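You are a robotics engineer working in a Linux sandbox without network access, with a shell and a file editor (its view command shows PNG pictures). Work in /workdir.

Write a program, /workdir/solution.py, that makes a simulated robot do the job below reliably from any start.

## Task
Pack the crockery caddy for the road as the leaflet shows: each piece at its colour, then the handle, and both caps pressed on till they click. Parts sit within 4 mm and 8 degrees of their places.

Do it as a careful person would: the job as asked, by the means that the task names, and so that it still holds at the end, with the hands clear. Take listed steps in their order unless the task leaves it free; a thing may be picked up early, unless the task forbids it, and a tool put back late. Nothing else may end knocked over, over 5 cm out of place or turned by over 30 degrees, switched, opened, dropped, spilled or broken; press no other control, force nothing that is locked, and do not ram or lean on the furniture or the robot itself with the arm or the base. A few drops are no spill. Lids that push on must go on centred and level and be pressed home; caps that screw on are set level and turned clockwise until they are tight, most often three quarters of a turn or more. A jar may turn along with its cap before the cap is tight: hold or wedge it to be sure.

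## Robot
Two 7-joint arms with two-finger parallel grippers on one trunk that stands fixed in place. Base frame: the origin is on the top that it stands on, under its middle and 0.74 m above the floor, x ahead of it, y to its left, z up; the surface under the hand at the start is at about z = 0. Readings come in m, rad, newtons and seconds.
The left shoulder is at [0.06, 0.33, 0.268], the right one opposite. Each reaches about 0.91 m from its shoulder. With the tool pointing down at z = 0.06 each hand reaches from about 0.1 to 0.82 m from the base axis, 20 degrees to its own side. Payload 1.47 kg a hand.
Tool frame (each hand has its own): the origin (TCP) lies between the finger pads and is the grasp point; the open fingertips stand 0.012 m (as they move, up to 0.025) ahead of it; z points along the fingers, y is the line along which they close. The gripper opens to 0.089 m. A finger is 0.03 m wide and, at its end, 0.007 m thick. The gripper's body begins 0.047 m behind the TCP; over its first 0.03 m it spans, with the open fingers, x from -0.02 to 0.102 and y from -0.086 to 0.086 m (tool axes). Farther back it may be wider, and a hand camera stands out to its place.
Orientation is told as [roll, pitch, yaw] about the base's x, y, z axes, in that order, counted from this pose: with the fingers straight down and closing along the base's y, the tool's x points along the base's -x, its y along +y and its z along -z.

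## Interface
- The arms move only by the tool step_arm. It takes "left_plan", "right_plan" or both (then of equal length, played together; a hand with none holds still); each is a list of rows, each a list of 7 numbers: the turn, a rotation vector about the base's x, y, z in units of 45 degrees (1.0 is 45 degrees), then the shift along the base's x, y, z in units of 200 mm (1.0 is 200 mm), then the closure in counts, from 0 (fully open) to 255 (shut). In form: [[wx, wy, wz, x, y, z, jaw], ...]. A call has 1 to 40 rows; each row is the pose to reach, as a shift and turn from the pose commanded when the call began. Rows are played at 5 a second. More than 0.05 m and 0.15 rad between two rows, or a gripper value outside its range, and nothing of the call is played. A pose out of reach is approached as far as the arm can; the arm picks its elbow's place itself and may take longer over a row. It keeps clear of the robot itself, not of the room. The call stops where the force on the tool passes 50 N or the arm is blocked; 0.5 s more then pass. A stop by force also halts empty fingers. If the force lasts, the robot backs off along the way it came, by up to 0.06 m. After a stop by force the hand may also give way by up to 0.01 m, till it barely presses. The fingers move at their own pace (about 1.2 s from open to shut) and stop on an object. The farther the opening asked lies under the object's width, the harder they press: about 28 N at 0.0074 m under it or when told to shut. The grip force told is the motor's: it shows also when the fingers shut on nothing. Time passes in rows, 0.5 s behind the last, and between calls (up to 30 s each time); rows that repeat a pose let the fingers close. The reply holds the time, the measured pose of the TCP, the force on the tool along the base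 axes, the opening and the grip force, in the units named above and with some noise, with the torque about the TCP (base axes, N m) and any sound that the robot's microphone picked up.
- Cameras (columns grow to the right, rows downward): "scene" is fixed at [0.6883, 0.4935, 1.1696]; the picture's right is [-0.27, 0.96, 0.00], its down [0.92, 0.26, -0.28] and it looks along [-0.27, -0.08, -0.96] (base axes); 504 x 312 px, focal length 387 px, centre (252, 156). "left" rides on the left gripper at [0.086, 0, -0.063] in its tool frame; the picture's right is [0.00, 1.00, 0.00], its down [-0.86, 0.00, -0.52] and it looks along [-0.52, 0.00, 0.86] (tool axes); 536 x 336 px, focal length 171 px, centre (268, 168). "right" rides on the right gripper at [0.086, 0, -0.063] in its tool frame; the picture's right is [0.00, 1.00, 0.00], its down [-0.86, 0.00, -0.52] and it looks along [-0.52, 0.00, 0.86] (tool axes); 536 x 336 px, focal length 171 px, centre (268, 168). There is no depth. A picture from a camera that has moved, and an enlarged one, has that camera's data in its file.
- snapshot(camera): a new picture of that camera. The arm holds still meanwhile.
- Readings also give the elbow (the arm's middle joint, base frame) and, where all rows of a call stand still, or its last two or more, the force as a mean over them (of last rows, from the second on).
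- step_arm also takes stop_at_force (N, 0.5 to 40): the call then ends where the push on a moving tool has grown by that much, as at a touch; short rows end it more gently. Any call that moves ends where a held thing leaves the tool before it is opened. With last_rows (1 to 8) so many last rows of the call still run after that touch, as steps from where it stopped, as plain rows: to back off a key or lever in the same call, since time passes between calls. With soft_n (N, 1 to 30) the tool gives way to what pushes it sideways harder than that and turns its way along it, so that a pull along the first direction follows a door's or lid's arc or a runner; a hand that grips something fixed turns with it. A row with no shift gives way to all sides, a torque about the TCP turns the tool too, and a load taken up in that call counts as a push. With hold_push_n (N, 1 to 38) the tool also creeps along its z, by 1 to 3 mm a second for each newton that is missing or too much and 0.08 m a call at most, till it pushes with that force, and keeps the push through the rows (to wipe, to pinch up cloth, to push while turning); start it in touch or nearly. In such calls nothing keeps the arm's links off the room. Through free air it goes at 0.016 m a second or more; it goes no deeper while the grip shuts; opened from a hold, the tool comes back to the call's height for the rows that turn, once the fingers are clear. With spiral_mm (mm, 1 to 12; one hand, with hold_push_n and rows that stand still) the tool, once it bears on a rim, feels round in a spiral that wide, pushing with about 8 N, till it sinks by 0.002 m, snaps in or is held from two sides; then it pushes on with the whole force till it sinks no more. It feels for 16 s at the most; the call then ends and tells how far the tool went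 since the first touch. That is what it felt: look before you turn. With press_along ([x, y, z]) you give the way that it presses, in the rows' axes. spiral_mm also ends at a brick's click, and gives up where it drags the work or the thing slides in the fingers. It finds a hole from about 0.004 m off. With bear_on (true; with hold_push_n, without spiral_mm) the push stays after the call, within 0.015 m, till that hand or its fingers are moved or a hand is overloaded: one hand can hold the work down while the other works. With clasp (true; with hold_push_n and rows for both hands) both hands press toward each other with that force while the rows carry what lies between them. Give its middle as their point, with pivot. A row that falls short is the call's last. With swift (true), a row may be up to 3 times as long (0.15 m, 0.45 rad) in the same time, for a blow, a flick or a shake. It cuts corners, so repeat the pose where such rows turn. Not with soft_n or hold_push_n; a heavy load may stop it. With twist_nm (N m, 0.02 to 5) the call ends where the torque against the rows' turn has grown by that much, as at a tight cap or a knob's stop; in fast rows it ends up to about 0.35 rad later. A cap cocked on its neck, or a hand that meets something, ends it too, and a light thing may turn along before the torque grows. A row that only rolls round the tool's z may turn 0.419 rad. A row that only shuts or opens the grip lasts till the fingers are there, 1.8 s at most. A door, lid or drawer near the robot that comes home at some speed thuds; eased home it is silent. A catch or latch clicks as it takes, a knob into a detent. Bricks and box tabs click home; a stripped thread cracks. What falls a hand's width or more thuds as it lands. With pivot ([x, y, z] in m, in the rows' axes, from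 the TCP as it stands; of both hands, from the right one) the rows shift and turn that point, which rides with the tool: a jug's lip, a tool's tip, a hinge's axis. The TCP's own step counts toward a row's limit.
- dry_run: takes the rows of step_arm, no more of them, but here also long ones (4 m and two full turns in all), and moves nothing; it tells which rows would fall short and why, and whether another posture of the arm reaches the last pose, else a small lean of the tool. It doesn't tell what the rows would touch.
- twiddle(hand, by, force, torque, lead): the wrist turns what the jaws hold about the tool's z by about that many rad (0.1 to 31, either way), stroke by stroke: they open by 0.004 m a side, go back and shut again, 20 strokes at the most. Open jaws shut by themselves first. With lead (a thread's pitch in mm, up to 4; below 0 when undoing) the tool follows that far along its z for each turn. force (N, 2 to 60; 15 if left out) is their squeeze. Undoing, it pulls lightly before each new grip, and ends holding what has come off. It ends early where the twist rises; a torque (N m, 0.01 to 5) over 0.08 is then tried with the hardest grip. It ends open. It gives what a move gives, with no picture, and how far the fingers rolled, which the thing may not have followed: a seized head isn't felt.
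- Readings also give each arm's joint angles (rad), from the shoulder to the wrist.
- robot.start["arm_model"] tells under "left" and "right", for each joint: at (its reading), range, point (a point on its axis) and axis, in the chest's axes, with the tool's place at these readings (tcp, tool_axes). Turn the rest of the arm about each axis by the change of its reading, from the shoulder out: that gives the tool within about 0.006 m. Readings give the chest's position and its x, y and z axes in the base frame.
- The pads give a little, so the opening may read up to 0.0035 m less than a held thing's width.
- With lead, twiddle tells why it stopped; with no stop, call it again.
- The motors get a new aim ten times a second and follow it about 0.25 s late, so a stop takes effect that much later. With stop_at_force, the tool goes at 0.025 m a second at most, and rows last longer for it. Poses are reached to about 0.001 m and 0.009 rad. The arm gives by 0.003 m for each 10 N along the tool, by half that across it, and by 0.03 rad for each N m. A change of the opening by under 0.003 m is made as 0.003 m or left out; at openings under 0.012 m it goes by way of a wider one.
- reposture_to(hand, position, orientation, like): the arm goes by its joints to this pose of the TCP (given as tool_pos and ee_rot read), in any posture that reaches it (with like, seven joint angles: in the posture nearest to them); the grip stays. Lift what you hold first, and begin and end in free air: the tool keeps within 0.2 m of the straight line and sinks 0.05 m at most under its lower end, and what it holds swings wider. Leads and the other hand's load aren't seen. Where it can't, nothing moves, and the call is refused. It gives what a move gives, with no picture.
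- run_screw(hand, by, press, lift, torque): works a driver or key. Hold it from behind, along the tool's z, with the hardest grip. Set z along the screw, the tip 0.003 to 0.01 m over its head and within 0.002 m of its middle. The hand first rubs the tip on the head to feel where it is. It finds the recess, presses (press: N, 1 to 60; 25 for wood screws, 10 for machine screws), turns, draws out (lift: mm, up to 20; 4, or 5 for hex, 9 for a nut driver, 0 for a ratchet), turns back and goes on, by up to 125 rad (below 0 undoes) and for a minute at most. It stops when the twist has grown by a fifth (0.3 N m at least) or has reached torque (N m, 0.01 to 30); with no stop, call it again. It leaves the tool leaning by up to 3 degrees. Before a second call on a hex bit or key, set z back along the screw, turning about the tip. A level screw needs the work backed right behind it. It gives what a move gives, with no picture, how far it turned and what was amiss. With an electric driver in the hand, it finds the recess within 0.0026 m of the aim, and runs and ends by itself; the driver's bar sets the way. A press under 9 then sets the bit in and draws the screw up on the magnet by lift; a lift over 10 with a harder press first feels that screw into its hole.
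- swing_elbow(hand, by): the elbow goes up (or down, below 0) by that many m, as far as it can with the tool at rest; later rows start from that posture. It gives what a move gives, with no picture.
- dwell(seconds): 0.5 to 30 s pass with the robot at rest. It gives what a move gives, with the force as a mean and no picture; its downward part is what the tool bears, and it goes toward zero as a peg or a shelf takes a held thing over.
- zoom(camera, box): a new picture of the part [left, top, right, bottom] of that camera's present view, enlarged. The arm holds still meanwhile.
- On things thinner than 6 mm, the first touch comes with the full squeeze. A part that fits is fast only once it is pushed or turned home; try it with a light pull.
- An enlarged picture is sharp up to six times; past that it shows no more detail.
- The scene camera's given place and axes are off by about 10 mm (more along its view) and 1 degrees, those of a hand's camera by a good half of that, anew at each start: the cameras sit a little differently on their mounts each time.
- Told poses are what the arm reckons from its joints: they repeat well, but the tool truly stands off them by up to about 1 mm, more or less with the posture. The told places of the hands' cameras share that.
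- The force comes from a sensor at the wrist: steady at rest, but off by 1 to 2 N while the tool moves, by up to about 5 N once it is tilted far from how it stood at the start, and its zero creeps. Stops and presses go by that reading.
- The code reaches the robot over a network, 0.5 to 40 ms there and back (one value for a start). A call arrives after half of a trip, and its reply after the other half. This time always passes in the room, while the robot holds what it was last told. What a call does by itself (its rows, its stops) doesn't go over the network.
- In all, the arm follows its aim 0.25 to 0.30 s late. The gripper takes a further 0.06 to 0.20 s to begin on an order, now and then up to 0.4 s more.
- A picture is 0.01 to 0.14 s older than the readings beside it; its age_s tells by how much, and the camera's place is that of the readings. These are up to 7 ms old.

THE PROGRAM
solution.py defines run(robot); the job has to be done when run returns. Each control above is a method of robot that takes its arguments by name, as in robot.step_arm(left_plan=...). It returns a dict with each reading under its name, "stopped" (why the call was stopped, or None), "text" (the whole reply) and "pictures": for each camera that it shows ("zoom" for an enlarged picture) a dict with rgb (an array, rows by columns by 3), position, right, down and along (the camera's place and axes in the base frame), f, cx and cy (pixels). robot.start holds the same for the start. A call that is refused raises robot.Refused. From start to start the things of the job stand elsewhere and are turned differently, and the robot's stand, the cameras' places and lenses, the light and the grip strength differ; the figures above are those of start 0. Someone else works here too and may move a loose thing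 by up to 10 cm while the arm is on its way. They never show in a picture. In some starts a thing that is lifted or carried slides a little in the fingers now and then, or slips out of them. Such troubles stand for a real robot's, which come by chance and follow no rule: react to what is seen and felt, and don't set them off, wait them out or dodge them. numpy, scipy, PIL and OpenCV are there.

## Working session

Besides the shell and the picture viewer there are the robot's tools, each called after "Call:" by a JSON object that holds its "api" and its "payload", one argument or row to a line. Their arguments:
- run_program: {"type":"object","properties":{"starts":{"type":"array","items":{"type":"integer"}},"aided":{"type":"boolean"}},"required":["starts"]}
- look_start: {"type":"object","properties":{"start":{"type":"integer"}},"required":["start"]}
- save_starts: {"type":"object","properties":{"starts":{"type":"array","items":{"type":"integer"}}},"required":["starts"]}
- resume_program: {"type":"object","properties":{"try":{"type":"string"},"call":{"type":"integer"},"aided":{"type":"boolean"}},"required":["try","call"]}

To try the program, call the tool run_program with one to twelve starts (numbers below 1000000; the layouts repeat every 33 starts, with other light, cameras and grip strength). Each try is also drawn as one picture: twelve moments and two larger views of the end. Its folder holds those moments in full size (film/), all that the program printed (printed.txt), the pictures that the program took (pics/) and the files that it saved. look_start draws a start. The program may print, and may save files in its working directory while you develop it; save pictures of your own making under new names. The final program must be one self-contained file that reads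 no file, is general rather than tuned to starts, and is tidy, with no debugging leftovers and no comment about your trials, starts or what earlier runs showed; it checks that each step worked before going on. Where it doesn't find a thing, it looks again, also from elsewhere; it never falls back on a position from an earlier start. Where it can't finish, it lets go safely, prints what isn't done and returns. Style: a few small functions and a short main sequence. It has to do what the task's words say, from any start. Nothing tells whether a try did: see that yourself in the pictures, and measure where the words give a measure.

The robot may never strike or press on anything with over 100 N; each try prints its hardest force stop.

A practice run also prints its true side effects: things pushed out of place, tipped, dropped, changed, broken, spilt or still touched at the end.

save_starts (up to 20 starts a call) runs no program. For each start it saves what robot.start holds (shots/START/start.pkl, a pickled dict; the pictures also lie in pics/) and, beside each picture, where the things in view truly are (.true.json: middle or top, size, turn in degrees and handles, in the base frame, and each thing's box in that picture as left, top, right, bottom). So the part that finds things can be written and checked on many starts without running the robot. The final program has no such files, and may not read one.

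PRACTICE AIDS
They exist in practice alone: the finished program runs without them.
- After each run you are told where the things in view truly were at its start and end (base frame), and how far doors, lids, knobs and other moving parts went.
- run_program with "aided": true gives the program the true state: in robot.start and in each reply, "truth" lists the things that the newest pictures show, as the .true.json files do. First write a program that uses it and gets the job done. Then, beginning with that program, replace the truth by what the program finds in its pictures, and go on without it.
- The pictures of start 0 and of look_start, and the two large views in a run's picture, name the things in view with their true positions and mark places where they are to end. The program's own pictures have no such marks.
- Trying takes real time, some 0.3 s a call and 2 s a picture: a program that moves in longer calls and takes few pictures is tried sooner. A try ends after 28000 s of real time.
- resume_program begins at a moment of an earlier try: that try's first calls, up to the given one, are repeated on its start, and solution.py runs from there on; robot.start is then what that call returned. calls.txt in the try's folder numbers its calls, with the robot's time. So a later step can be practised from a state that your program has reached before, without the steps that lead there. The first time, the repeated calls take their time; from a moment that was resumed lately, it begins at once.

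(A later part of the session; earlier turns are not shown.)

```bash
cd /workdir && cat src/e_plan.py src/dev.py src/x_drop.py
```

```text
# ---------------------------------------------------------------- planning

ROOM = [solid(box(*spans)) for spans in [((-1, 1), (-1.5, 1.5), (-1, 0)),           # the table
                                         ((-1, -.18), (-1.5, 1.5), (0, 2)),         # the wall behind it
                                         ((-.14, .042), (-.042, .042), (0, .11)),   # the robot's clamp
                                         ((-.08, -.01), (-.03, .03), (0, 2))]]      # and its pole
KNUCKLES = np.array([(0, -.055, -.025), (0, .055, -.025), (.07, 0, -.085)])     # and the camera, in the tool frame
SWINGS = np.array([0, -.4, .4, -.8, .8, -1.2, 1.2])
ROOMY, CRAMPED = 6, 40      # the costs under which a way is good enough, and over which it is hardly one
TRAVEL = .23    # above this height nothing on the table is in the way
STRIDE = .9     # how far a joint turns in one move
BERTH, SAG = .013, .022     # the room left round a load that is carried low, and the more left under it
GRID = np.dstack(np.mgrid[-.25:.8:.007, -.5:1.1:.007])     # where the height of things is reckoned
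SPOTS = box(np.arange(-.04, .62, .02), np.arange(-.3, .95, .02), [0])     # where a load may pass


def crowding(solids, points, least, scale, radius=0.0):
    """For each set of points: a cost that grows as they near the solids, and is infinite too near."""
    cost = np.zeros(len(points))
    if len(points):
        centres = points.mean(1)
        spread = norm(points - centres[:, None], axis=2).max() + np.max(radius) + least + 5 * scale
        for planes in solids:
            near = (gap(planes, centres) < spread) & np.isfinite(cost)
            room = (gap(planes, points[near]) - radius).min(1) - least
            cost[near] += np.where(room > 0, np.exp(-abs(room) / scale), np.inf)
    return cost


def link_cost(arm, joints, solids):
    """The cost of each posture: the arm near solids or itself, near its joints' ends, or near where it was blocked."""
    balls, others = arm.links(joints), [planes for planes in solids if planes is not arm.foot]
    play = np.minimum(joints - arm.limits[:, 0], arm.limits[:, 1] - joints).min(1)
    fold = norm(apply(arm.forward(joints)[0], KNUCKLES)[:, :, None] - balls[:, None, :3], axis=3).min((1, 2))
    return 3 * (crowding(others, balls, .008, .015, LINK_RADII) + crowding([arm.foot], balls[:, 9:], .02, .02, LINK_RADII[9:])
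                + np.where(play > .1, np.exp(-abs(play) / .15), np.inf) + np.exp((.095 - fold) / .01)
                + sum(2 * np.exp(-3 * norm(joints - blocked, axis=1) ** 2) for blocked in arm.blocked))


@cache
def surroundings(arm):
    """What is always in the arm's way: the room, and the other arm where it is parked."""
    balls = arm.other.links(arm.other.parked[None])[0]
    bodies = [lathe((.7 * r, -.7 * r), (r, 0), (.7 * r, .7 * r), (0, r), (0, -r), n=8) + at for at, r in zip(balls, LINK_RADII + .02)]
    return ROOM + [solid(np.vstack(bodies[a:b])) for a, b in [(0, 3), (2, 6), (5, 11), (10, 14)]]


def above(thing, pose, tools, width):
    """The tool poses raised to where the hand and the thing in it can travel."""
    lowest = np.minimum(apply(tools, hand_points(width))[..., 2].min(-1), apply(pose, thing.shape.points)[:, 2].min())
    return lifted(tools, np.maximum(TRAVEL - lowest, .04))


def grasps(grip):
    """The tool poses of this grip, in the thing's frame."""
    tools = tool_pose((0, 0, 0), np.add(grip.sides, np.pi / 2)[:, None], np.array([grip.leans])).reshape(-1, 4, 4)
    return frame(grip.pivot, (0, grip.slope, 0)) @ tools @ frame((0, 0, grip.bite - fingertip(grip.width)))


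def backed(tools, height):
    """The tool poses drawn back by that height, square to the line along which the fingers close."""
    up = (0, 0, 1) - tools[..., :3, 1] * tools[..., 2:3, 1]
    return frame(height * up / up[..., 2:]) @ tools


def hand_cost(tools, widths, solids, least):
    """The cost of each tool pose for the hand coming down open, and shut. The widths are those two openings."""
    lean, roll = 1 + tools[:, 2, 2], abs(tools[:, 2, 1])
    cost = np.where((lean < .7) & (roll < .55), lean + 20 * roll ** 2, np.inf)
    for rise, width in [(0, widths[0]), (.05, widths[0]), (0, widths[1])]:
        ok = np.isfinite(cost)
        cost[ok] += crowding(solids, apply(backed(tools[ok], rise), hand_points(width)), least, .006)
    return cost


def approach_costs(arms, thing, pose, holds, widths, solids, least=.001):
    """For each arm: the cost of each hold, turned in all ways that are alike, and the posture to come down from."""
    tools = (pose @ thing.shape.alike @ holds[:, None]).reshape(-1, 4, 4)
    cost = hand_cost(tools, widths, solids, least)
    for arm in arms:
        costs, postures = np.full(len(tools), np.inf), np.zeros((len(tools), 7))
        ok = np.isfinite(cost) & (norm(pose[:2, 3] - arm.points[0, :2]) < .8)
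        costs[ok] = cost[ok] + hand_cost(tools[ok], widths, surroundings(arm), least)
        ok = np.isfinite(costs)
        if ok.any():
            low, swing = np.repeat(tools[ok], len(SWINGS), 0), np.tile(SWINGS, ok.sum())
            high = above(thing, pose, low, widths[1])
            start, miss = arm.posture(high, swing)
            total, joints = np.where(miss < 1e-4, .6 * abs(swing), np.inf), start.copy()
            for part in np.linspace(0, 1, 4):
                go = np.isfinite(total)
                if go.any():
                    joints[go], miss = arm.follow(joints[go], (high + part * (low - high))[go], steps=4)
                    total[go] += np.where(miss < 1e-4, link_cost(arm, joints[go], solids + surroundings(arm)) / 3, np.inf)
            best = total.reshape(ok.sum(), -1).argmin(1) + np.arange(ok.sum()) * len(SWINGS)
            costs[ok], postures[ok] = costs[ok] + total[best], start[best]
        yield costs.reshape(len(holds), -1), postures.reshape(len(holds), -1, 7)


@dataclass
class Approach:
    """A way to bring an arm's hand to a thing: straight down from a posture."""
    cost: float
    arm: Arm
    posture: np.ndarray
    grip: Grip
    hold: np.ndarray        # the tool's pose in the thing's frame


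def plan_take(arms, thing, goal, solids, busy):
    """The best way to take the thing so that it can be set down at the goal, or None."""
    best = Approach(np.inf, None, None, None, None)
    for rank, grip in enumerate([*thing.rescues, *thing.grips] if thing.has_fallen else thing.grips):
        holds = grasps(grip)
        takes = list(approach_costs(arms, thing, thing.pose, holds, (grip.opening, grip.width), solids))
        usable = np.flatnonzero(np.isfinite([take for take, _ in takes]).any((0, 2)))
        puts = approach_costs(arms, thing, goal, holds[usable], (grip.loose, grip.width), solids) if len(usable) else []
        for arm, (take, postures), (put, _) in zip(arms, takes, puts):
            cost = take[usable] + put.min(1, keepdims=True) + (arm is not busy) + 2 * rank + grip.risk
            i, j = np.unravel_index(cost.argmin(), cost.shape)
            if cost[i, j] < best.cost:
                best = Approach(cost[i, j], arm, postures[usable[i], j], grip, thing.shape.alike[j] @ holds[usable[i]])
        if best.cost < max(ROOMY, 2 * rank + 4):
            break
    return best if best.arm else None


def plan_put(arm, thing, grip, hold, goal, solids):
    """The best way to set down at the goal a thing that is held like that, or None."""
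    (cost, postures), = approach_costs([arm], thing, goal, hold[None], (grip.loose, grip.width), solids, -.002)
    j = cost.argmin()
    return Approach(cost[0, j], arm, postures[0, j], grip, thing.shape.alike[j] @ hold) if np.isfinite(cost[0, j]) else None


def free_spots(solids, table, near):
    """A few spots on the table, well apart and back from its edges; first the roomy ones near this point."""
    spots = box(np.arange(.16, table[2] - .06, .02), np.arange(table[1] + .1, table[3] - .1, .02), [.005])
    room = np.min([gap(planes, spots) for planes in solids], 0)
    merit = np.where(room > .05, np.minimum(room, .09) - .1 * norm(spots - near, axis=1), -np.inf)
    for _ in range(8):
        spot = spots[merit.argmax()]
        if np.isfinite(merit.max()):
            yield frame(spot * (1, 1, 0))
        merit[norm(spots - spot, axis=1) < .1] = -np.inf


def way_cost(arm, way, points, solids):
    """The cost of going through these postures with these points of the tool frame."""
    joints = np.vstack([np.linspace(a, b, 12)[1:] for a, b in zip(way, way[1:])])
    crowded = crowding(solids, apply(arm.forward(joints)[0], points), .004, .012) + link_cost(arm, joints, solids)
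    return crowded.max() + abs(np.diff(way, axis=0)).sum()


def in_strides(way):
    """The postures after the first one, with more between those that lie too far apart."""
    return [stop for a, b in zip(way, way[1:]) for stop in np.linspace(a, b, int(abs(b - a).max() / STRIDE) + 2)[1:]]


def high_route(arm, end, points, solids):
    """Postures that lead the arm, and these points of its tool frame, over everything to the end posture."""
    direct = np.linspace(arm.joints, end, 3)
    ways = [direct[::2], np.array([arm.joints, arm.parked, end])]
    for out, up in [(0, .04), (0, .08), (0, .14), (0, .2), (.1, .06), (.2, .1)]:
        raised = arm.follow(direct, frame((out, 0, up)) @ arm.forward(direct)[0])[0]
        ways += [np.r_[direct[:1], via, direct[2:]] for via in (raised[1:2], raised)]
    costs = [way_cost(arm, way, points, solids) for way in ways]
    if np.isinf(min(costs)):
        raise Trouble("there is no free way for the arm")
    return in_strides(ways[np.argmin(costs)])


def relief(solids):
    """How high the solids reach over each point of the grid, with a berth round them."""
    tops = np.zeros(GRID.shape[:2])
    for planes in solids:
        slopes = planes[:, 2] + 1e-7
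        heights = (BERTH - planes[:, 3] - GRID @ planes[:, :2].T) / slopes
        top, bottom = heights[..., slopes > 0].min(-1), heights[..., slopes < 0].max(-1)
        tops = np.maximum(tops, np.where(top > bottom, top, 0))
    return tops


def height_at(tops, points):
    cells = (points[..., :2] - GRID[0, 0]) / (GRID[1, 1] - GRID[0, 0])
    return map_coordinates(tops, np.moveaxis(cells, -1, 0), order=0, mode="nearest")


def shortfall(tops, tools, points):
    """How far each tool pose has to rise for these points of its frame to pass over the relief."""
    points = apply(tools, points)
    return (height_at(tops, points) + SAG - points[..., 2]).max(-1)


def lowest_path(arm, end, points, solids, tops, table):
    """Tool poses and postures along the way to under the end posture that keeps lowest and freest."""
    direct = arm.forward(np.linspace(arm.joints, end, 20))[0]
    spots = np.r_[direct[[0, -1], :3, 3] * (1, 1, 0), SPOTS]
    apart = distance_matrix(spots, spots) + 1e-6
    part = apart[0] / (apart[0] + apart[1])
    yaw = offset(direct[:-1], direct[1:])[1][:, 2].sum()
    lean = offset(spin("z", yaw) @ direct[0], direct[-1])[1]
    tools = frame(turn=np.outer(part, lean)) @ spin("z", part * yaw) @ direct[0]
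    tools[:, :3, 3] = spots
    tools = lifted(tools, shortfall(tops, tools, points))
    joints, miss = arm.follow(arm.joints + np.outer(part, end - arm.joints), tools, steps=8)
    risk = (apply(tools, points)[..., 2].min(1) + height_at(gaussian_filter(tops, 5), spots)
            + np.maximum(spots[:, 0] - table[2] + .05, 0) + .01 * np.minimum(link_cost(arm, joints, solids) + 1e4 * miss, 1e3))
    before = dijkstra(np.where(apart < .03, apart * (risk + risk[:, None]), 0), indices=1, return_predecessors=True)[1]
    path = [0]
    while before[path[-1]] >= 0:
        path.append(before[path[-1]])
    return tools[path], joints[path]


def low_route(arm, end, height, points, solids, table):
    """Postures that lead a load round what stands on the table, low enough for a fall to do no harm; or None.

    They begin straight above the tool, and end at that height or more under the end posture."""
    tops = relief(solids)
    tools, joints = lowest_path(arm, end, points, solids, tops, table)
    heights = maximum_filter1d(np.r_[tools[:-1, 2, 3], max(tools[-1, 2, 3], height)], 3)

    def is_short_cut(a, b):
        return abs(b - a).max() < STRIDE and shortfall(tops, arm.forward(np.linspace(a, b, 12))[0], points).max() < SAG / 3

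    for extra in (0, .03, .06) * (len(tools) > 1):
        joints, miss = arm.follow(joints, lifted(tools, heights + extra - tools[:, 2, 3]))
        stops = [0]
        while stops[-1] < len(joints) - 1:
            ahead = np.arange(len(joints))[stops[-1] + 1:][:8]
            stops.append(max(k for k in ahead if k == ahead[0] or is_short_cut(joints[stops[-1]], joints[k])))
        if miss.max() < 1e-3 and np.isfinite(way_cost(arm, joints[stops], points, solids)):
            return [joints[0], *in_strides(joints[stops])]
    return None


# ================================================================ practice logging
import pickle as _pickle, time as _time, traceback as _tb, resource as _res
_N = [0, _time.time()]
def _log(name, k, r):
    r = dict(r)
    if r.get('pictures'): r['pictures'] = {c: {a: b for a, b in p.items() if a != 'rgb'} for c, p in r['pictures'].items()}
    with open('log.pkl', 'ab') as f: _pickle.dump((name, k, r, _time.time()), f)
    _N[0] += 1
def note(*a):
    def f(x):
        if isinstance(x, np.ndarray): return '[' + ' '.join('%.1f' % v if abs(x).max() > .99 else '%.3f' % v for v in x.ravel()) + ']'
        return '%.3f' % x if isinstance(x, (float, np.floating)) else str(x)
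    with open('notes.txt', 'a') as o: o.write('%4d ' % (_N[0] - 1) + ' '.join(map(f, a)) + '\n')
class _Spy:
    def __init__(s, robot):
        s._r = robot; s.start = robot.start; s.Refused = robot.Refused
        _log('start', {}, robot.start)
    def __getattr__(s, name):
        f = getattr(s._r, name)
        def call(**k):
            try:
                r = f(**k)
            except s._r.Refused as e:
                _log(name, k, {'refused': str(e)}); print('REFUSED', _N[0] - 1, name, str(e)[:200]); raise
            _log(name, k, r)
            if 'leant' in r['text']: print('LEANT', _N[0] - 1)
            return r
        return call
_run = run
def run(robot):
    try:
        _run(_Spy(robot))
    except Exception:
        print(_tb.format_exc()[-330:])
    finally:
        print('real s', round(_time.time() - _N[1]), 'cpu s', round(_time.process_time()), 'MB', _res.getrusage(_res.RUSAGE_SELF).ru_maxrss // 1024)


# ================================================================ practice: own test drops, to try the recovery
_rng = np.random.default_rng(int(_time.time() * 1000) % 100000)
_dropped = set()
_travel = Cell.travel
def _travel_drop(self, posture, height=None):
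    thing = self.held
    if not height or thing.name in _dropped or not any(k in thing.name for k in DROPS) or _rng.random() > DROP_CHANCE:
        return _travel(self, posture, height)
    _dropped.add(thing.name)
    arm, points, solids = self.arm, self.outline(), self.blockers(self.held) + surroundings(self.arm)
    low = low_route(arm, posture, height, points, solids, self.table)
    if not low:
        return _travel(self, posture, height)
    tools = arm.forward(np.array(low))[0]
    self.rise(tools[0, 2, 3])
    lengths = norm(np.diff(tools[:, :3, 3], axis=0), axis=1) + .03
    k = _rng.choice(len(lengths), p=lengths / lengths.sum())
    for stop in low[1:k + 1]:
        arm.swing(stop); self.check_hold()
    shift, turn = offset(arm.pose, tools[k + 1])
    n = int(max(norm(shift) / .03, norm(turn) / .12)) + 2
    at = _rng.integers(0, n)
    parts = np.minimum(np.arange(1, at + 5) / n, 1)
    jaw = round(255 * (1 - (self.grip.width + .005) / WIDEST))
    rows = [np.r_[p * turn / (np.pi / 4), p * shift / .2].tolist() + [jaw if j >= at else 255] for j, p in enumerate(parts)]
    arm.order("step_arm", **{arm.side + "_plan": rows})
    note("DROP", thing.name, arm.pose[:3, 3] * 1000, apply(arm.pose, points)[:, 2].min() * 1000)
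    arm.move(lifted(arm.pose, .03)) if False else None
    arm.opening = self.grip.loose; arm.move(lifted(arm.pose, .04)); arm.grip(0)
    raise Trouble("test drop")
Cell.travel = _travel_drop
DROPS, DROP_CHANCE = [str(_rng.choice(["red spoon", "yellow spoon", "green spoon", "blue spoon"])), str(_rng.choice(["salt pot", "salt pot", "red cup", "blue cup", "yellow cup", "green cup"]))], 1
_twist = [str(_rng.choice(["red spoon", "yellow spoon", "green spoon", "blue spoon"]))] if _rng.random() < .6 else []
_pack = Cell.pack
def _pack_twisted(self, thing):
    seat = thing.seat
    if thing.name in _twist:
        _twist.clear(); thing.seat = seat @ spin("z", _rng.choice([-.35, -.22, .22, .35])); note("TWIST", thing.name)
    if thing in self.caps and self.plan(replace(thing, grips=thing.grips[-2:]), self.goal(thing)): thing.grips = thing.grips[-2:]
    try: _pack(self, thing)
    finally: thing.seat = seat
    thing.pose = self.goal(thing)
Cell.pack = _pack_twisted
```

```bash
cd /workdir && sed -n 1,320p src/f_cell.py
```

```text
# ---------------------------------------------------------------- the work

LOOKOUTS = dict(right=[((.36, -.12, .28), -2.9, .1), ((.30, .10, .28), -4.5, 0), ((.33, .20, .28), -3.0, -.2),
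                       ((.28, .22, .28), -1.4, .35), ((.27, .12, .28), .2, 0), ((.25, -.05, .30), -1.5, .2)],
                left=[((.28, .72, .32), -1.57, .2), ((.42, .62, .30), -3.14, 0), ((.38, .47, .30), -4.7, 0),
                      ((.40, .18, .30), -4.7, 0), ((.42, 0, .30), -3.6, 0), ((.43, .30, .28), -3.14, 0),
                      ((.38, .42, .30), -1.3, 0)])
CHECKS = [LOOKOUTS["left"][k] for k in (3, 5, 6)]
TILES = ([20, 0, 288, 168], [248, 0, 516, 168], [134, 110, 402, 278])
GRIPPED = (.002, .002, .002, 1e-5, 1e-5, 1e-5)  # how far a held thing may be off, in the level tool's frame
SLID = (.0002, .001, .006, 1e-5, 1e-5, 1e-5)
TILTED = (.0005, .001, .006, .05, .08, .01)
IN_SEAT = (.004, .004, .002, .07, .07, .1)      # and a standing thing, in its own
IN_SLOT = (.004, .004, .002, 1e-5, .07, .1)     # a plate's roll does not show
EDGE_ON = (.004, 1e-5, .0002, 1e-5, .001, .1)   # seen from its edge, a plate only shows a shift across
ASKEW = (.03, .03, .003, 1e-5, .05, .5)         # a plate that has been moved may stand higher or lean otherwise
# A plate is led down its slot's wall with its foot toward that wall, so that it stays upright.
TO_WALL = frame((0, -.0027, .033), (-.03, 0, 0)) @ frame((0, 0, -.033))
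NEAR = .05      # the hand looks from this far above its grasp
GIVE, SINK = .00015, .0003      # how far the arm gives for each newton, sideways and along the tool
AROUND = (-.13, -.13, .13, .13)     # where a thing that has been moved is looked for first
TRIES, PATIENCE = 4, 5     # how often one move is tried, and how often a thing may give trouble
TAPS = lathe((.0009, 0), n=6), lathe((.0018, 0), n=12), lathe((.0027, 0), n=18)     # where to feel for a hole
PRESSES = [Grip((0, np.copysign(.014, lean) * np.cos(lean), CAP_TOP + .014 * np.sin(abs(lean))), 0, 0, 0, (-lean,))
           for lean in (.17, -.17, .34, -.34, .5, -.5)]     # with the edge of the shut fingertips


class Cell:
    """The robot, and what it knows of the things on the table."""

    def __init__(self, robot):
        self.robot = robot
        self.arms = [Arm(robot, side) for side in LOOKOUTS]
        self.arms[0].other, self.arms[1].other = self.arms[::-1]
        self.arm = self.arms[1]     # the one at work; the other is parked
        self.steps = steps()
        self.plates, *_, (self.handle,), self.caps = self.steps
        self.caddy, self.rack = Thing("caddy", caddy()), Thing("plate rack", RACK)
        self.parts = [thing for step in self.steps for thing in step]
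        self.pieces = [thing for step in self.steps[1:-2] for thing in step]    # these can be set aside
        self.sought = [Thing("leaflet", leaflet()), Thing("spoon stand", stand())] + self.parts
        self.table = self.held = self.grip = self.hold = self.origin = self.bias = None
        self.surveys = 0

    def blockers(self, *but):
        things = [thing for thing in [self.caddy, self.rack] + self.sought if thing.pose is not None and thing not in but]
        return [arm.foot for arm in self.arms] + [planes for thing in things for planes in thing.solids()]

    def loose(self):
        return [thing for thing in self.parts if thing.pose is not None and not thing.packed]

    def goal(self, thing):
        return self.caddy.pose @ (TO_WALL @ thing.seat if thing in self.plates else thing.seat)

    def place(self, thing, pose):
        """Takes note of where a thing is; what is packed goes with the caddy."""
        for part in self.parts:
            if thing is self.caddy and part.packed:
                part.pose = pose @ inv(thing.pose) @ part.pose
        thing.pose = pose

    def plan(self, thing, goal, without=()):
        return plan_take(self.arms, thing, goal, self.blockers(thing, *without), self.arm)

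    # ------------------------------------------------------------ getting about

    def outline(self):
        """Points on the hand and on what it holds, in the tool frame."""
        if not self.held:
            return hand_points(self.arm.opening)
        return np.r_[hand_points(self.grip.width), apply(inv(self.hold), self.held.shape.bulk)]

    def is_holding(self):
        return self.held is not None and self.arm.width > max(self.grip.width / 2, self.grip.width - .006)

    def check_hold(self):
        if self.held and not self.is_holding():
            raise Trouble("it slipped out of the fingers")

    def rise(self, height=None):
        """Goes straight up, gently at first, to this height or else clear of everything."""
        arm, start = self.arm, self.arm.pose
        up = TRAVEL - apply(start, self.outline())[:, 2].min() if height is None else height - start[2, 3]
        stopped = up > 0 and (arm.move(lifted(start, min(up, .03)), stride=.01) or up > .03 and arm.move(lifted(start, up)))
        self.check_hold()
        if stopped:
            raise Trouble("the hand was stopped on its way up")

    def travel(self, posture, height=None):
        """Goes to the posture over everything; or, given a height, keeps low and ends about that high under it."""
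        arm, points, solids = self.arm, self.outline(), self.blockers(self.held) + surroundings(self.arm)
        low = height and low_route(arm, posture, height, points, solids, self.table)
        note("  low", [int(1000 * apply(tool, points)[:, 2].min()) for tool in arm.forward(np.array(low))[0]] if low else None) if height else 0
        self.rise(arm.forward(low[0][None])[0][0, 2, 3] if low else None)
        for stop in low[1:] if low else high_route(arm, posture, points, solids):
            stopped = arm.swing(stop)
            self.check_hold()
            if stopped:
                raise Trouble("the arm was stopped on its way")

    def use(self, arm):
        if arm is not self.arm:
            self.travel(self.arm.parked)
            self.arm = arm

    # ------------------------------------------------------------ looking

    def look(self, *subjects, boxes=()):
        """A picture from the working hand, and enlargements of these boxes and sets of points."""
        arm = self.arm
        wide = View(self.robot.snapshot(camera=arm.side)["pictures"][arm.side], arm, True)
        boxes = list(boxes) + [wide.box_round(points) for points in subjects if wide.shows(points) > .1]
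        return [wide] + [View(self.robot.zoom(camera=arm.side, box=b)["pictures"]["zoom"], arm, False) for b in boxes]

    def tour(self, arm, lookouts, *subjects, boxes=(), aside=0):
        views = []
        self.use(arm)
        for at, yaw, tilt in lookouts:
            pose = tool_pose(np.add(at, (.03 * aside, 0, .04 * aside)), yaw + .3 * aside, tilt)
            try:
                self.travel(arm.posture(pose[None])[0][0])
            except Trouble as trouble:
                print("a lookout is out of reach:", trouble)
            views += self.look(*subjects, boxes=boxes)
        return views

    def calibrate(self, arm, views):
        """Sets the camera's colours by the table, and its place on the hand by the caddy."""
        balance(arm, views)
        outlines = self.caddy.shape.outlines
        for pose in candidates(self.caddy.shape, [view for view in views if view.wide], WORKSPACE, []):
            pose = fit(outlines, pose, views, reaches=(.02, .015) + COARSE, arm=arm)
            if support(outlines, pose, views) > FOUND:
                for view in views:
                    view.develop()
                return pose
            arm.mount = np.eye(4)
        raise Trouble("the caddy is not to be seen")

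    def is_there(self, thing, views, slack=IN_SEAT):
        """Whether the pictures show the thing near where it is known to be; if so, that is corrected."""
        if thing.pose is None:
            return False
        shape, blockers = thing.shape, self.blockers(thing)
        pose = fit(shape.outlines, thing.pose, views, blockers, np.minimum(shape.slack, slack), COARSE[1:])
        score = support(shape.outlines, pose, views, blockers)
        note("  there", thing.name, (pose[:3, 3] - thing.pose[:3, 3]) * 1000, score)
        if score > FOUND:
            self.place(thing, pose)
        return score > FOUND

    def survey(self):
        """Finds all things from the lookouts of both hands, which differ from one survey to the next."""
        views, first, aside = [], self.caddy.pose is None, self.surveys % 2
        self.surveys += 1
        for arm in self.arms:
            own = self.tour(arm, LOOKOUTS[arm.side], boxes=TILES, aside=aside)
            found = self.calibrate(arm, own) if first else None
            views += own
        if first:
            self.caddy.pose, self.table = found, table_extent(views)
        else:
            self.find_again(self.caddy, views, self.table)
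        lost = [thing for thing in self.sought if not thing.packed and not self.is_there(thing, views)]
        for thing in lost:
            thing.pose = None
        for thing in lost:
            pose, score = search(thing.shape, views, self.blockers(), self.table)
            if not first and thing.shape.falls is not None:
                for fallen in search_fallen(thing.shape, views, self.blockers(), self.table):
                    note("  fallen", thing.name, score, fallen[1], fallen[0][:3, 2:].T)
                    pose, score = fallen if fallen[1] > score + .08 else (pose, score)
            thing.pose = pose if score > FOUND else None
            note("  search", thing.name, None if pose is None else pose[:3, 3], score) if not first or score < .38 else 0
        plates = np.array([thing.pose for thing in self.plates if self.is_there(thing, views)])    # they hide one another
        if self.rack.pose is None and len(plates):
            self.rack.pose = frame(plates[:, :3, 3].mean(0) * (1, 1, 0), (0, 0, np.arctan2(*plates[0, 1::-1, 0])))

    def find_again(self, thing, views, area):
        """If the thing is in plain view but no longer where it was, finds it within the area; tells if it did."""
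        shape, blockers = thing.shape, self.blockers(thing, *[part for part in self.parts if part.packed and thing is self.caddy])
        if not is_missing(shape, thing.pose, views, blockers):
            return False
        before = support(shape.outlines, thing.pose, views, blockers, .002)
        pose, score = search(shape, views, blockers, area)
        note("  doubt", thing.name, before, score, None if pose is None else (pose - thing.pose)[:3, 3] * 1000)
        if score > FOUND + before:
            self.place(thing, pose)
        return score > FOUND + before

    def notice_changes(self, views):
        """Whether any loose thing near the hand has been moved; if so, it is found anew."""
        near = [thing for thing in [self.caddy] + self.sought[1:] if thing.pose is not None and not thing.packed
                and not thing.has_fallen and thing is not self.held and norm((thing.pose - self.arm.pose)[:2, 3]) < .3]
        changed = [thing for thing in near if self.find_again(thing, views, np.tile(thing.pose[:2, 3], 2) + AROUND)]
        if any(thing in self.plates for thing in changed):    # one picture does not place a plate well
            raise Trouble("a plate is not where it was")
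        return bool(changed)

    def has_slid(self, *places):
        """Corrects the hold where the pictures from all these places agree on that; tells if it changed much."""
        arm, shape = self.arm, self.held.shape
        places = [[view.corrected(arm.pose @ self.bias @ inv(view.tool)) for view in views] for views in places]
        fingers = [solid(apply(arm.pose, np.r_[block])) for block in hand_blocks(arm.width)[:3]]

        def scores(pose):
            return np.array([support(shape.outlines, pose, views, fingers) for views in places])

        pose = before = arm.pose @ inv(self.hold)
        for slack, drops, turns in [(SLID, np.arange(5) * .006, [0]), (TILTED, [0, .006], [0, -.1, .1])]:
            starts = [lifted(arm.pose @ spin("y", turn) @ inv(arm.pose) @ pose, -drop) for drop in drops for turn in turns]
            fits = [fit(shape.outlines, start, sum(places, []), fingers, slack, FINE, level(arm.pose)) for start in starts]
            seen = max(fits, key=lambda seen: scores(seen).min())
            note("  hold", apply(seen - before, np.zeros((1, 3)))[0] * 1000, np.degrees(norm(offset(seen, before)[1])), scores(pose), scores(seen), "TAKEN" * int((scores(seen) > scores(pose) + .12).all()))
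            if (scores(seen) > scores(pose) + .12).all():
                pose = seen
        self.hold = inv(pose) @ arm.pose
        return norm(offset(before, pose)[1]) > .05

    # ------------------------------------------------------------ handling

    def reach(self, thing, spot):
        """Brings the open fingers just above the thing, to take it to the spot or else to its place."""
        for _ in range(3):
            way = self.plan(thing, self.goal(thing) if spot is None else spot)
            if not way:
                raise Trouble("there is no room to take it")
            note(thing.name, way.cost, way.arm.side, "tilt", np.degrees(np.arcsin((thing.pose @ way.hold)[2, 0])))
            self.use(way.arm)
            self.travel(way.posture)
            if self.notice_changes(self.look(boxes=TILES)):
                continue
            self.arm.opening = way.grip.opening
            if self.arm.move(backed(thing.pose @ way.hold, NEAR), stop_at_force=8):
                raise Trouble("the hand met something")
            views = self.look(thing.points)
            if not self.notice_changes(views):
                if self.is_there(thing, views, EDGE_ON if thing in self.plates else IN_SEAT):
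                    return way
                thing.pose = None
                raise Trouble("it is not where it was")
            self.rise()
        raise Trouble("things keep moving")

    def take(self, thing, spot=None):
        """Grips the thing."""
        way = self.reach(thing, spot)
        arm, grip = way.arm, way.grip
        arm.move(backed(thing.pose @ way.hold, NEAR - .008))
        if arm.move(thing.pose @ way.hold, stop_at_force=6) and (arm.pose - thing.pose @ way.hold)[2, 3] > .003:
            raise Trouble("the fingers met something")
        arm.grip(0)
        note("  width", arm.width * 1000, grip.width * 1000, arm.force)
        if not max(grip.width - .004, .0015) < arm.width < grip.width + .004:
            raise Trouble("the fingers did not close on it")
        views, blockers = self.look(thing.points), self.blockers(thing)
        if thing is self.handle:    # its hole is in view only now
            self.is_there(thing, views)
        seen = fit(thing.shape.outlines, thing.pose, views, blockers, GRIPPED, FINE, level(arm.pose))
        across = arm.pose[:3, 1] * (arm.pose[:3, 1] @ (seen - thing.pose)[:3, 3])
        note("  bias", (seen - thing.pose)[:3, 3] * 1000, across * 1000, support(thing.shape.outlines, seen, views, blockers))
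        if is_missing(thing.shape, seen, views, blockers) and not thing.troubles:
            raise Trouble("it does not seem to be well between the fingers")
        if thing in self.plates:
            thing.shape.slack = ASKEW
        self.held, self.grip, self.origin = thing, grip, frame(across) @ thing.pose
        self.hold, self.bias = inv(self.origin) @ arm.pose, inv(arm.pose) @ self.origin @ inv(seen) @ arm.pose

    def carry(self, spot=None):
        """Brings the held thing just above the spot, or else above its place, and gives the pictures from there."""
        arm, thing = self.arm, self.held
        for _ in range(TRIES):
            goal = self.goal(thing) if spot is None else spot
            way = plan_put(arm, thing, self.grip, self.hold, goal, self.blockers(thing))
            if not way:
                raise Trouble("there is no room to set it down")
            # A plate would not survive a fall from any height, except into a slot.
            self.travel(way.posture, None if thing in self.plates else (goal @ way.hold)[2, 3] + thing.entry + .04)
            self.hold, thing.pose = way.hold, arm.pose @ inv(way.hold)
            high = self.look(thing.points, self.caddy.points)
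            if self.notice_changes(high):
                continue
            stopped = arm.move(lifted(goal @ self.hold, thing.entry + .016), stop_at_force=6)
            self.check_hold()
            thing.pose = arm.pose @ inv(self.hold)
            low = self.look(np.r_[thing.points, apply(goal, thing.shape.points)])
            tilted = thing not in self.plates and self.origin[2, 2] > .98 and self.has_slid(high[:2], low)
            if not tilted and not stopped:
                return low
        raise Trouble("it does not get near its place")

    def aim(self, views):
        """Corrects the caddy's pose by close pictures of the held thing's ring or slot."""
        thing, outlines = self.held, self.caddy.shape.outlines
        thing.pose, mouth = self.arm.pose @ inv(self.hold), lifted(self.goal(thing), thing.entry)
        for view in views:
            for points, _ in thing.shape.outlines:
                view.blank(apply(thing.pose, points), .002)
        seen = fit(outlines, self.caddy.pose, views, self.blockers(), (.002, .002, .001, 1e-5, 1e-5, .005), FINE, about=frame(mouth[:3, 3]))
        shift = ((seen - self.caddy.pose) @ thing.seat)[:3, 3]
        note("  caddy", shift * 1000, support(outlines, seen, views, self.blockers()))
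        self.place(self.caddy, frame(shift * (1, 1, 0)) @ self.caddy.pose)

    def is_in(self, home):
        self.check_hold()
        return (self.arm.pose - home)[2, 3] < min(.6 * self.held.entry, .016)

    def lower(self, home):
        """Goes straight down till the held thing bears."""
        self.arm.move(frame(np.r_[(self.arm.pose - home)[:2, 3], -.002]) @ home, stride=.002, stop_at_force=4)
        note("  down", (self.arm.pose - home)[:3, 3] * 1000, self.arm.force)

    def sinks_in(self, home):
        """Lowers the held thing, letting a bevel lead it aside; tells whether it went into its place."""
        arm = self.arm
        arm.stay()
        free = arm.force
        self.lower(home)
```

```bash
cd /workdir && sed -n 321,601p src/f_cell.py
```

```text
        if self.is_in(home):
            return True
        for _ in range(10):
            push = arm.force - free
            arm.play([np.r_[1.5 * GIVE * push[:2], max(SINK * (push[2] - 5), -.001)]] * 3)
            note("  ease", (arm.pose - home)[:3, 3] * 1000, arm.force - free)
            if self.is_in(home):
                self.lower(home)
                return self.is_in(home)
        arm.play([(0, 0, SINK * (arm.force - free)[2])] * 3)
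        return False

    def feel_for_hole(self):
        """Taps lightly round where the held thing bears, until it meets nothing."""
        arm, up = self.arm, np.array([0, 0, .0015])
        arm.play([up] * 3)
        free, taps = arm.force[2], np.vstack(TAPS)
        for shift in np.diff(taps, axis=0, prepend=0):
            arm.play([shift] * 2 + [shift - 2 * up] * 3)
            note("  tap", shift * 1000, arm.pose[:3, 3] * 1000, arm.force)
            if arm.force[2] < free + 1.5:
                return
            arm.play([2 * up] * 2)

    def insert(self):
        """Lowers the held thing into its place, feeling for the way in where it has to."""
        arm, thing = self.arm, self.held
        for _ in range(TRIES):
            views = self.carry()
            if thing.seat[2, 3] < SHOULDER:
                self.aim(views)
            home = self.goal(thing) @ self.hold
            arm.move(lifted(home, (arm.pose - home)[2, 3]))
            if self.sinks_in(home):
                return
            self.feel_for_hole()
            if self.sinks_in(home):
                return
        raise Trouble("it does not go into its place")

    def release(self, pose):
        """Lets go of the held thing, which stands at this pose."""
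        self.held.pose, self.held = pose, None
        self.arm.grip(self.grip.loose)
        self.rise()

    def set_down(self, spot):
        self.carry(spot)
        home = lifted(spot @ self.hold, -.003)
        self.arm.move(lifted(home, (self.arm.pose - home)[2, 3]))
        if not self.sinks_in(home):
            raise Trouble("something is in the way of setting it down")
        self.release(spot)

    def press(self, cap):
        """Presses the cap down with the shut fingertips, harder and harder, till it clicks."""
        way = self.plan(replace(cap, grips=PRESSES), cap.pose, [cap])
        if not way:
            raise Trouble("there is no room to press it")
        note("press", way.cost, way.arm.side, np.degrees(np.arcsin((cap.pose @ way.hold)[2, 0])))
        arm = way.arm
        self.use(arm)
        arm.clicked = False
        arm.grip(0)
        self.travel(way.posture)
        arm.move(lifted(cap.pose @ way.hold, .008), stop_at_force=5)
        free = arm.force
        for _ in range(20):
            push = arm.force - free
            if arm.clicked or arm.play([np.r_[GIVE * push[:2], -.0015]] * 3):
                break
            note("  push", (arm.pose - cap.pose @ way.hold)[:3, 3] * 1000, arm.force - free, arm.clicked)
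        self.rise()
        if not arm.clicked:
            raise Trouble("it does not click")

    def pack(self, thing):
        self.take(thing)
        self.arm.clicked = False
        self.insert()
        self.release(self.goal(thing))
        if thing in self.caps and not self.arm.clicked:
            self.press(thing)
        thing.packed = True

    def cost_later(self, thing, pose):
        """What it will cost to pack the thing from this pose, once those before it are in the caddy."""
        before = self.parts[:self.parts.index(thing)]
        packed = [planes for part in before for planes in replace(part, pose=self.goal(part)).solids()]
        for gone, extra in [(before, 0), (self.parts, 20)]:     # other things may have to be moved as well
            way = plan_take(self.arms, replace(thing, pose=pose), self.goal(thing), self.blockers(thing, *gone) + packed, self.arm)
            if way:
                return way.cost + extra
        return np.inf

    def cost_to_stand(self, thing, pose):
        """What it will cost to stand the thing up where it lies at this pose, and to pack it from there."""
        if np.isinf(crowding(self.blockers(thing), apply(pose[None], thing.shape.bulk), .01, 1)):
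            return np.inf
        for upright in frame(apply(pose, thing.shape.middle)[0] * (1, 1, 0)) @ thing.shape.stances:
            way = self.plan(replace(thing, pose=pose), upright, [thing])
            if way and np.isfinite(self.cost_later(thing, upright)):
                return way.cost / 2
        return np.inf

    def best_spot(self, thing, attitudes, cost):
        """A free spot to which the thing can be brought in one of these attitudes, and from which it costs little."""
        least, best = np.inf, None
        for spot in free_spots(self.blockers(*[thing] * int(thing.has_fallen)), self.table, self.caddy.pose[:3, 3]):
            for pose in spot @ attitudes:
                if least > ROOMY and self.plan(thing, pose):
                    least, best = min((least, best), (cost(thing, pose), pose), key=lambda pair: pair[0])
        return best

    def spot_for(self, thing):
        """A free spot to stand the thing on, or else, if it has fallen, one to lay it on; or None."""
        spot = None
        if thing not in self.plates and not thing.is_askew:
            spot = self.best_spot(thing, thing.shape.stances, self.cost_later)
        if spot is None and thing.has_fallen:
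            spot = self.best_spot(thing, ROUND[::2] @ thing.shape.falls[0] @ spin("z", roll_of(thing.pose)), self.cost_to_stand)
        return spot

    def in_way(self, thing):
        """What has to go before the thing can be taken, the farthest first: loose things near it, or else packed ones too."""
        goal = thing.pose if thing.has_fallen else self.goal(thing)
        for packed in ([], [piece for piece in self.pieces if piece.packed and thing in self.pieces]):
            others = [other for other in self.loose() + packed if other is not thing]
            others.sort(key=lambda other: min(norm((other.middle - end)[:2]) for end in (thing.middle, goal[:3, 3])))
            for count in range(5):
                way = self.plan(thing, goal, others[:count])
                if way and way.cost < CRAMPED:
                    return others[:count][::-1]
        return []

    def set_aside(self, thing, spot):
        note("ASIDE", thing.name, spot[:2, 3], spot[:3, 2])
        fallen, thing.packed = thing.has_fallen, False
        self.take(thing, spot)
        self.set_down(spot)
        if fallen:
            thing.pose = None
            self.survey()

    def let_go(self):
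        """Sets down what the hand may still hold right where it is, and gets the hand clear."""
        arm = self.arm
        with suppress(Trouble):
            arm.stay()
            if self.is_holding():
                arm.move(lifted(arm.pose, -arm.pose[2, 3]), stop_at_force=4)
            self.held = None
            if arm.opening == 0 and arm.width > .001:
                arm.grip(min(round(arm.width + .01, 3), WIDEST))
            self.rise()

    def recover(self):
        """Puts back what the hand still holds, and looks at everything anew."""
        thing = self.held
        with suppress(Trouble):
            if self.is_holding():
                self.set_down(self.origin)
        if self.held:
            thing.pose = self.goal(thing)   # it may have fallen right into its place
        self.let_go()
        self.survey()
        if thing and thing.pose is not None and thing not in self.caps:
            thing.packed = norm(apply(thing.pose - self.goal(thing), thing.shape.middle)) < .006

    def sits_right(self, thing, views, step):
        """Measures a packed thing against its place, closely if it is of this step; takes note of where it is if wrong."""
        shape, seat, blockers = thing.shape, self.caddy.pose @ thing.seat, self.blockers(thing)
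        seen = fit(shape.outlines, self.goal(thing), views, blockers, IN_SLOT if thing in self.plates else IN_SEAT, COARSE[1:])
        before, score = (support(shape.outlines, pose, views, blockers) for pose in (seat, seen))
        off, lean = norm(apply(seen - seat, shape.middle)), abs(seen[2, 0])
        note("  seated", thing.name, apply(seen - seat, shape.middle)[0] * 1000, np.degrees(offset(seat, seen)[1]), before, score) if thing in self.plates or off > .002 else 0
        if thing in step and step is self.plates and thing.troubles < 2:
            near = off < .0032 and lean < .047
        else:
            near = off < (.004 if thing in step else .007) or score < before + .15
        turned = None if shape.doubts is None else twisted(shape, seat, views, blockers)
        if turned is not None:
            seen, near = turned, False
        if near and score > FOUND / 2:
            return True
        thing.pose = seen
        return False

    def inspect(self, step):
        """Looks at the caddy from three sides after a step; unpacks what does not sit right and can still be taken."""
        views = self.tour(self.arms[1], CHECKS, self.caddy.points, *[thing.points for thing in step])
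        self.is_there(self.caddy, views)
        for thing in self.parts:
            if thing.packed and not self.sits_right(thing, views, step):
                note("MISPLACED", thing.name)
                print(f"{thing.name}: it does not sit right")
                if thing not in self.caps and (thing in step or not self.handle.packed):
                    thing.packed, thing.troubles = False, thing.troubles + 1


def attempt(cell, action, thing, *arguments):
    """Does something with a thing; if that goes wrong, says so and gets ready to go on."""
    try:
        action(thing, *arguments)
    except Trouble as trouble:
        note("TROUBLE", thing.name, trouble)
        print(f"{thing.name}: {trouble}")
        thing.troubles += 1
        cell.recover()


def move_one(cell, things):
    """Sets aside the first of these things that can be moved; tells whether there is one."""
    for thing in things:
        spot = cell.spot_for(thing)
        if spot is not None:
            attempt(cell, cell.set_aside, thing, spot)
            return True
    return False


def make_room(cell, thing):
    """Sets aside what keeps the thing from being packed, or else the thing itself; tells whether anything could be moved."""
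    moves = 0
    while moves < TRIES and thing.pose is not None and move_one(cell, cell.in_way(thing)[:1]):
        moves += 1
    return moves > 0 or thing.pose is not None and move_one(cell, [thing])


def clear_corners(cell):
    """Stands elsewhere the things that could not be reached once the caddy fills up."""
    for thing in cell.loose():
        if thing in cell.loose() and thing not in cell.plates and np.isinf(cell.cost_later(thing, thing.pose)):
            move_one(cell, [thing])


def pack_next(cell, left):
    """Picks up what has fallen, or packs one of these things, or makes room for the first, or looks for it."""
    if move_one(cell, [thing for thing in cell.loose() if thing.has_fallen and thing.troubles <= PATIENCE]):
        return
    for thing in left:
        if thing.pose is not None and not thing.has_fallen and cell.plan(thing, cell.goal(thing)):
            return attempt(cell, cell.pack, thing)
    if not make_room(cell, left[0]):
        note("TROUBLE", left[0].name, "not seen" if left[0].pose is None else "no room")
        print(f"{left[0].name}: it is not to be seen, or there is no room to take it")
        left[0].troubles += 1
        cell.survey()


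def do_step(cell, step):
    """Packs the things of a step, and checks that they and those before them sit right."""
    due = cell.parts[:cell.parts.index(step[-1]) + 1]
    for _ in range(3 * len(step) + 2 * PATIENCE):
        left = [thing for thing in due if not thing.packed]
        if any(thing.troubles > PATIENCE for thing in left):
            break
        pack_next(cell, left)
        if all(thing.packed for thing in due):
            cell.inspect(step)
        if all(thing.packed for thing in due):
            return
    raise Trouble("a step could not be finished")


def run(robot):
    cell = Cell(robot)
    try:
        for arm in cell.arms:
            arm.move(lifted(arm.pose, max(0, .37 - arm.pose[2, 3])))
        cell.survey()
        if any(thing.pose is None for thing in cell.sought):
            cell.survey()
        clear_corners(cell)
        for step in cell.steps:
            do_step(cell, step)
        cell.travel(cell.arm.parked)
    except Trouble as trouble:
        print(trouble)
        cell.let_go()
    print("not done:", ", ".join(thing.name for thing in cell.parts if not thing.packed) or "nothing")
```

```bash
cd /workdir && cat replay.py && cat logs.py | head -60 && grep -n "cap\|TROUBLE" runs/025_start210/notes.txt | tail -40
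```

```text
"""Replays a run's log through the present source; gives the cell at the point where they part."""
from lab import *
import traceback
class Stop(Exception): pass
class Replay:
    class Refused(Exception): pass
    def __init__(s,run,upto=10**9):
        s.L=read_log(run); s.start=s.L[0][2]; s.i=0; s.upto=upto
    def __getattr__(s,name):
        def call(**k):
            s.i+=1
            if s.i>=len(s.L) or s.i>s.upto or s.L[s.i][0]!=name: raise Stop(s.i,name)
            if 'refused' in s.L[s.i][2]: raise s.Refused(s.L[s.i][2]['refused'])
            return s.L[s.i][2]
        return call
def calibrated(run):
    run=rundir(run); L,A,V=load(run)
    f=f'v/cal_{os.path.basename(run)}.pkl'
    if not os.path.exists(f):
        r=Replay(run); c=Cell(r); [a.move(lifted(a.pose, max(0, .37 - a.pose[2, 3]))) for a in c.arms]; c.survey()
        pickle.dump(({a.side:(a.gain,a.mount) for a in c.arms},{t.name:t.pose for t in [c.caddy,c.rack]+c.sought}),open(f,'wb'))
    cal,W=pickle.load(open(f,'rb'))
    for k,(g,m) in cal.items(): A[k].gain,A[k].mount=g,m
    return L,A,V,W
import pickle,glob,os,cv2
class Pic(dict):
    def __missing__(s,k):
        if k!='rgb': raise KeyError(k)
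        return cv2.imread(s['file'])[...,::-1].copy()
def rundir(run): return run if run.startswith('runs') else 'runs/'+run.replace('_','_start')
def read_log(run):
    run=rundir(run); L=[]
    with open(run+'/log.pkl','rb') as f:
        while True:
            try: L.append(pickle.load(f))
            except Exception: break
    files=sorted(glob.glob(run+'/pics/*.png'),key=lambda f:int(os.path.basename(f).split('_')[0]))
    files=[f for f in files if not os.path.basename(f).startswith('000')]
    for l,f in zip([l for l in L[1:] if l[2].get('pictures')],files):
        l[2]['pictures']={c:Pic(p,file=f) for c,p in l[2]['pictures'].items()}
    return L
143: 649 TROUBLE green spoon test drop
150: 735   there right cap [-0.701 -0.211 -0.000] 0.770
151: 735   there left cap [0.515 -0.209 0.000] 0.720
171: 848   there right cap [0.616 0.129 0.000] 0.714
172: 848   there left cap [-0.067 0.280 0.000] 0.674
206: 942 TROUBLE yellow spoon no room
212:1025   there right cap [-0.610 0.000 -0.000] 0.760
213:1025   there left cap [0.185 -0.169 -0.000] 0.707
218:1025 TROUBLE yellow spoon no room
224:1106   there right cap [0.129 -0.319 -0.000] 0.718
225:1106   there left cap [-0.336 -0.308 -0.000] 0.778
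269:1254 TROUBLE salt pot test drop
274:1339   there right cap [-4.5 -1.7 0.0] 0.727
275:1339   there left cap [0.136 0.608 0.000] 0.702
294:1451   there right cap [0.244 0.239 -0.000] 0.773
295:1451   there left cap [-0.171 -0.227 -0.000] 0.772
313:1570   there right cap [-0.252 0.163 -0.000] 0.749
314:1570   there left cap [0.303 -0.062 0.000] 0.688
350:1659 right cap 6.526 left tilt 0.000
351:1667   there right cap [-0.054 -0.541 -0.000] 0.855
382:1728 TROUBLE right cap it does not click
385:1810   there right cap [3.9 4.9 -0.0] 0.356
386:1810   there left cap [-0.333 -0.109 0.000] 0.697
391:1810 right cap 7.706 right tilt 0.000
392:1823   there right cap [2.9 4.4 0.0] 0.627
642:2273 TROUBLE right cap it does not go into its place
659:2381   there right cap [-0.3 6.2 -0.0] 0.254
660:2381   there left cap [0.347 -0.154 0.000] 0.717
661:2381   search right cap [0.1 1.0 0.0] 0.204
666:2381 left cap 6.627 left tilt -9.740
667:2391   there left cap [-0.597 0.073 -0.000] 0.869
687:2429 TROUBLE right cap not seen
690:2512   search right cap [-0.082 -0.410 -0.000] 0.235
695:2512 TROUBLE right cap not seen
698:2594   search right cap [0.3 1.0 0.0] 0.235
703:2594 TROUBLE right cap not seen
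706:2675   search right cap [-0.083 -0.409 -0.000] 0.248
711:2675 TROUBLE right cap not seen
714:2757   search right cap [0.310 -0.408 -0.000] 0.254
```

```bash
cd /workdir && for r in runs/02[0-5]_start*; do awk -v r=$r '/^ *[0-9]+ (right|left) cap [0-9]/{c=1} /^ *[0-9]+ press/{c=0} c&&/bias|TAKEN/{print r, $0}' $r/notes.txt; done | sed 's/runs\///; s/_start/_/' | cut -c1-150 | tail -120
```

```text
020_16  908   bias [-0.139 -0.087 0.660] [0.002 -0.087 0.000] 0.811
020_16  996   bias [-1.5 0.7 1.4] [-1.4 -0.1 -0.0] 0.641
020_45  973   bias [-0.798 0.331 -0.541] [0.010 0.303 -0.000] 0.829
020_45  987   hold [1.0 0.0 3.1] 0.000 [0.097 0.140] [0.633 0.657] TAKEN
020_45 1038   bias [0.895 0.782 -0.901] [0.811 -0.077 0.002] 0.795
020_46  809   bias [-1.0 -0.8 -1.3] [0.101 -0.609 -0.000] 0.837
020_46  869   bias [-0.759 -0.526 -0.333] [0.023 -0.487 0.003] 0.821
020_50  900   bias [-0.932 -0.646 -0.894] [0.084 -0.184 -0.000] 0.660
020_50  955   bias [0.025 -0.315 -0.012] [-0.015 -0.314 0.001] 0.825
022_116 1722   bias [-0.356 0.070 0.014] [-0.061 -0.103 0.000] 0.808
022_116 1736   hold [-0.1 -0.6 -1.4] 0.000 [0.360 0.456] [0.797 0.816] TAKEN
022_116 1840   bias [-1.3 -0.2 0.4] [-1.1 0.3 0.0] 0.877
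022_116 1874   bias [-0.2 1.0 0.4] [0.237 0.914 0.000] 0.883
022_116 1907   bias [-0.773 -0.011 0.529] [-0.561 0.340 0.001] 0.871
022_116 1940   bias [-0.213 -0.252 0.286] [-0.069 -0.287 0.001] 0.887
022_116 1953   hold [-1.0 0.4 0.3] 0.000 [0.569 0.721] [0.864 0.852] TAKEN
022_116 1973   bias [-0.557 0.168 0.367] [-0.501 0.271 -0.000] 0.870
022_116 1986   hold [-0.370 -0.734 0.178] 0.000 [0.712 0.738] [0.879 0.863] TAKEN
022_116 2006   bias [-0.274 0.040 0.320] [-0.011 -0.036 -0.000] 0.888
024_165 1480   bias [0.268 -0.481 -0.182] [0.264 -0.484 -0.002] 0.802
024_165 1544   bias [0.0 -1.1 -0.3] [0.1 -1.1 0.0] 0.823
024_167  832   bias [1.2 -0.2 -0.8] [-0.010 -0.147 0.001] 0.624
024_167  847   hold [-0.978 -0.005 0.535] 0.000 [0.605 0.623] [0.795 0.832] TAKEN
024_167  893   bias [0.297 -0.315 0.403] [-0.020 -0.295 0.001] 0.789
024_167  904   hold [-0.516 0.340 -0.546] 0.000 [0.425 0.536] [0.583 0.671] TAKEN
024_169  942   bias [-0.5 -1.1 -0.3] [0.367 -0.581 -0.001] 0.820
024_169  955   hold [1.4 -0.1 -0.9] 0.000 [0.420 0.360] [0.703 0.627] TAKEN
024_169  999   bias [0.007 0.522 0.559] [0.217 0.412 0.000] 0.796
024_170  870   bias [0.0 1.2 -1.1] [-0.245 0.050 -0.002] 0.821
024_170  886   hold [-0.7 -0.0 -1.1] 0.000 [0.538 0.427] [0.794 0.770] TAKEN
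024_170  937   bias [-0.575 0.175 0.135] [0.007 0.147 0.001] 0.800
024_173 1090   bias [-0.9 1.2 -0.5] [0.0 1.2 -0.0] 0.808
024_173 1149   bias [-0.8 1.3 -0.5] [0.1 1.2 0.0] 0.796
024_174  909   bias [-0.1 1.3 -1.7] [-0.012 -0.001 -0.000] 0.819
024_174  923   hold [0.5 0.3 -1.2] 0.000 [0.440 0.540] [0.802 0.786] TAKEN
024_174  970   bias [-0.473 0.173 -0.353] [-0.006 0.188 -0.000] 0.767
024_174  980   hold [0.438 -0.244 0.326] 0.000 [0.477 0.571] [0.597 0.695] TAKEN
024_182  857   bias [-0.662 -0.803 -0.717] [0.189 -0.363 -0.001] 0.640
024_182  873   hold [0.5 -0.1 1.2] 0.000 [0.510 0.366] [0.792 0.810] TAKEN
024_182  915   bias [-0.388 0.562 0.101] [0.091 0.468 -0.000] 0.815
025_202 1137   bias [-0.579 -0.740 -0.139] [-0.021 -0.754 0.007] 0.816
025_202 1191   bias [-0.207 0.321 0.270] [-0.126 0.348 -0.002] 0.802
025_205 1545   bias [-0.910 0.114 -0.463] [-0.159 -0.294 -0.001] 0.826
025_205 1603   bias [-0.306 0.182 -0.492] [0.006 0.172 -0.001] 0.809
025_209 1257   bias [-0.612 -0.794 -0.843] [-0.769 -0.204 0.000] 0.765
025_209 1272   hold [-1.4 -0.0 0.2] 0.000 [0.390 0.459] [0.608 0.580] TAKEN
025_209 1329   bias [-0.579 -0.922 -0.275] [-0.054 -0.950 0.004] 0.784
025_210 1672   bias [-0.8 2.6 3.5] [-0.674 -0.025 0.003] 0.583
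025_210 1686   hold [-1.0 -0.1 -1.8] 0.000 [0.350 0.443] [0.552 0.581] TAKEN
025_210 1686   hold [-0.3 -5.2 -4.9] 7.818 [0.552 0.581] [0.745 0.794] TAKEN
025_210 1828   bias [0.1 0.7 2.3] [0.087 -0.000 -0.000] 0.661
025_210 1946   hold [0.7 -0.1 2.9] 0.000 [0.203 0.018] [0.556 0.632] TAKEN
025_210 1946   hold [0.0 -4.5 0.6] 8.592 [0.556 0.632] [0.688 0.803] TAKEN
025_210 2396   bias [-0.394 -0.185 -0.246] [-0.015 -0.211 -0.000] 0.801
025_212 1011   bias [-0.3 -1.2 0.0] [0.1 -1.2 0.0] 0.803
025_212 1023   hold [-0.534 -0.195 0.796] 0.000 [0.544 0.489] [0.763 0.808] TAKEN
025_212 1061   bias [0.2 -1.2 0.5] [-0.0 -1.2 0.0] 0.830
025_216 1261   bias [-0.465 -0.651 -0.112] [-0.414 0.031 -0.001] 0.694
025_216 1275   hold [-1.0 0.1 0.9] 0.000 [0.475 0.394] [0.709 0.701] TAKEN
025_216 1312   bias [-0.449 0.661 -0.137] [-0.010 0.667 0.001] 0.709
```

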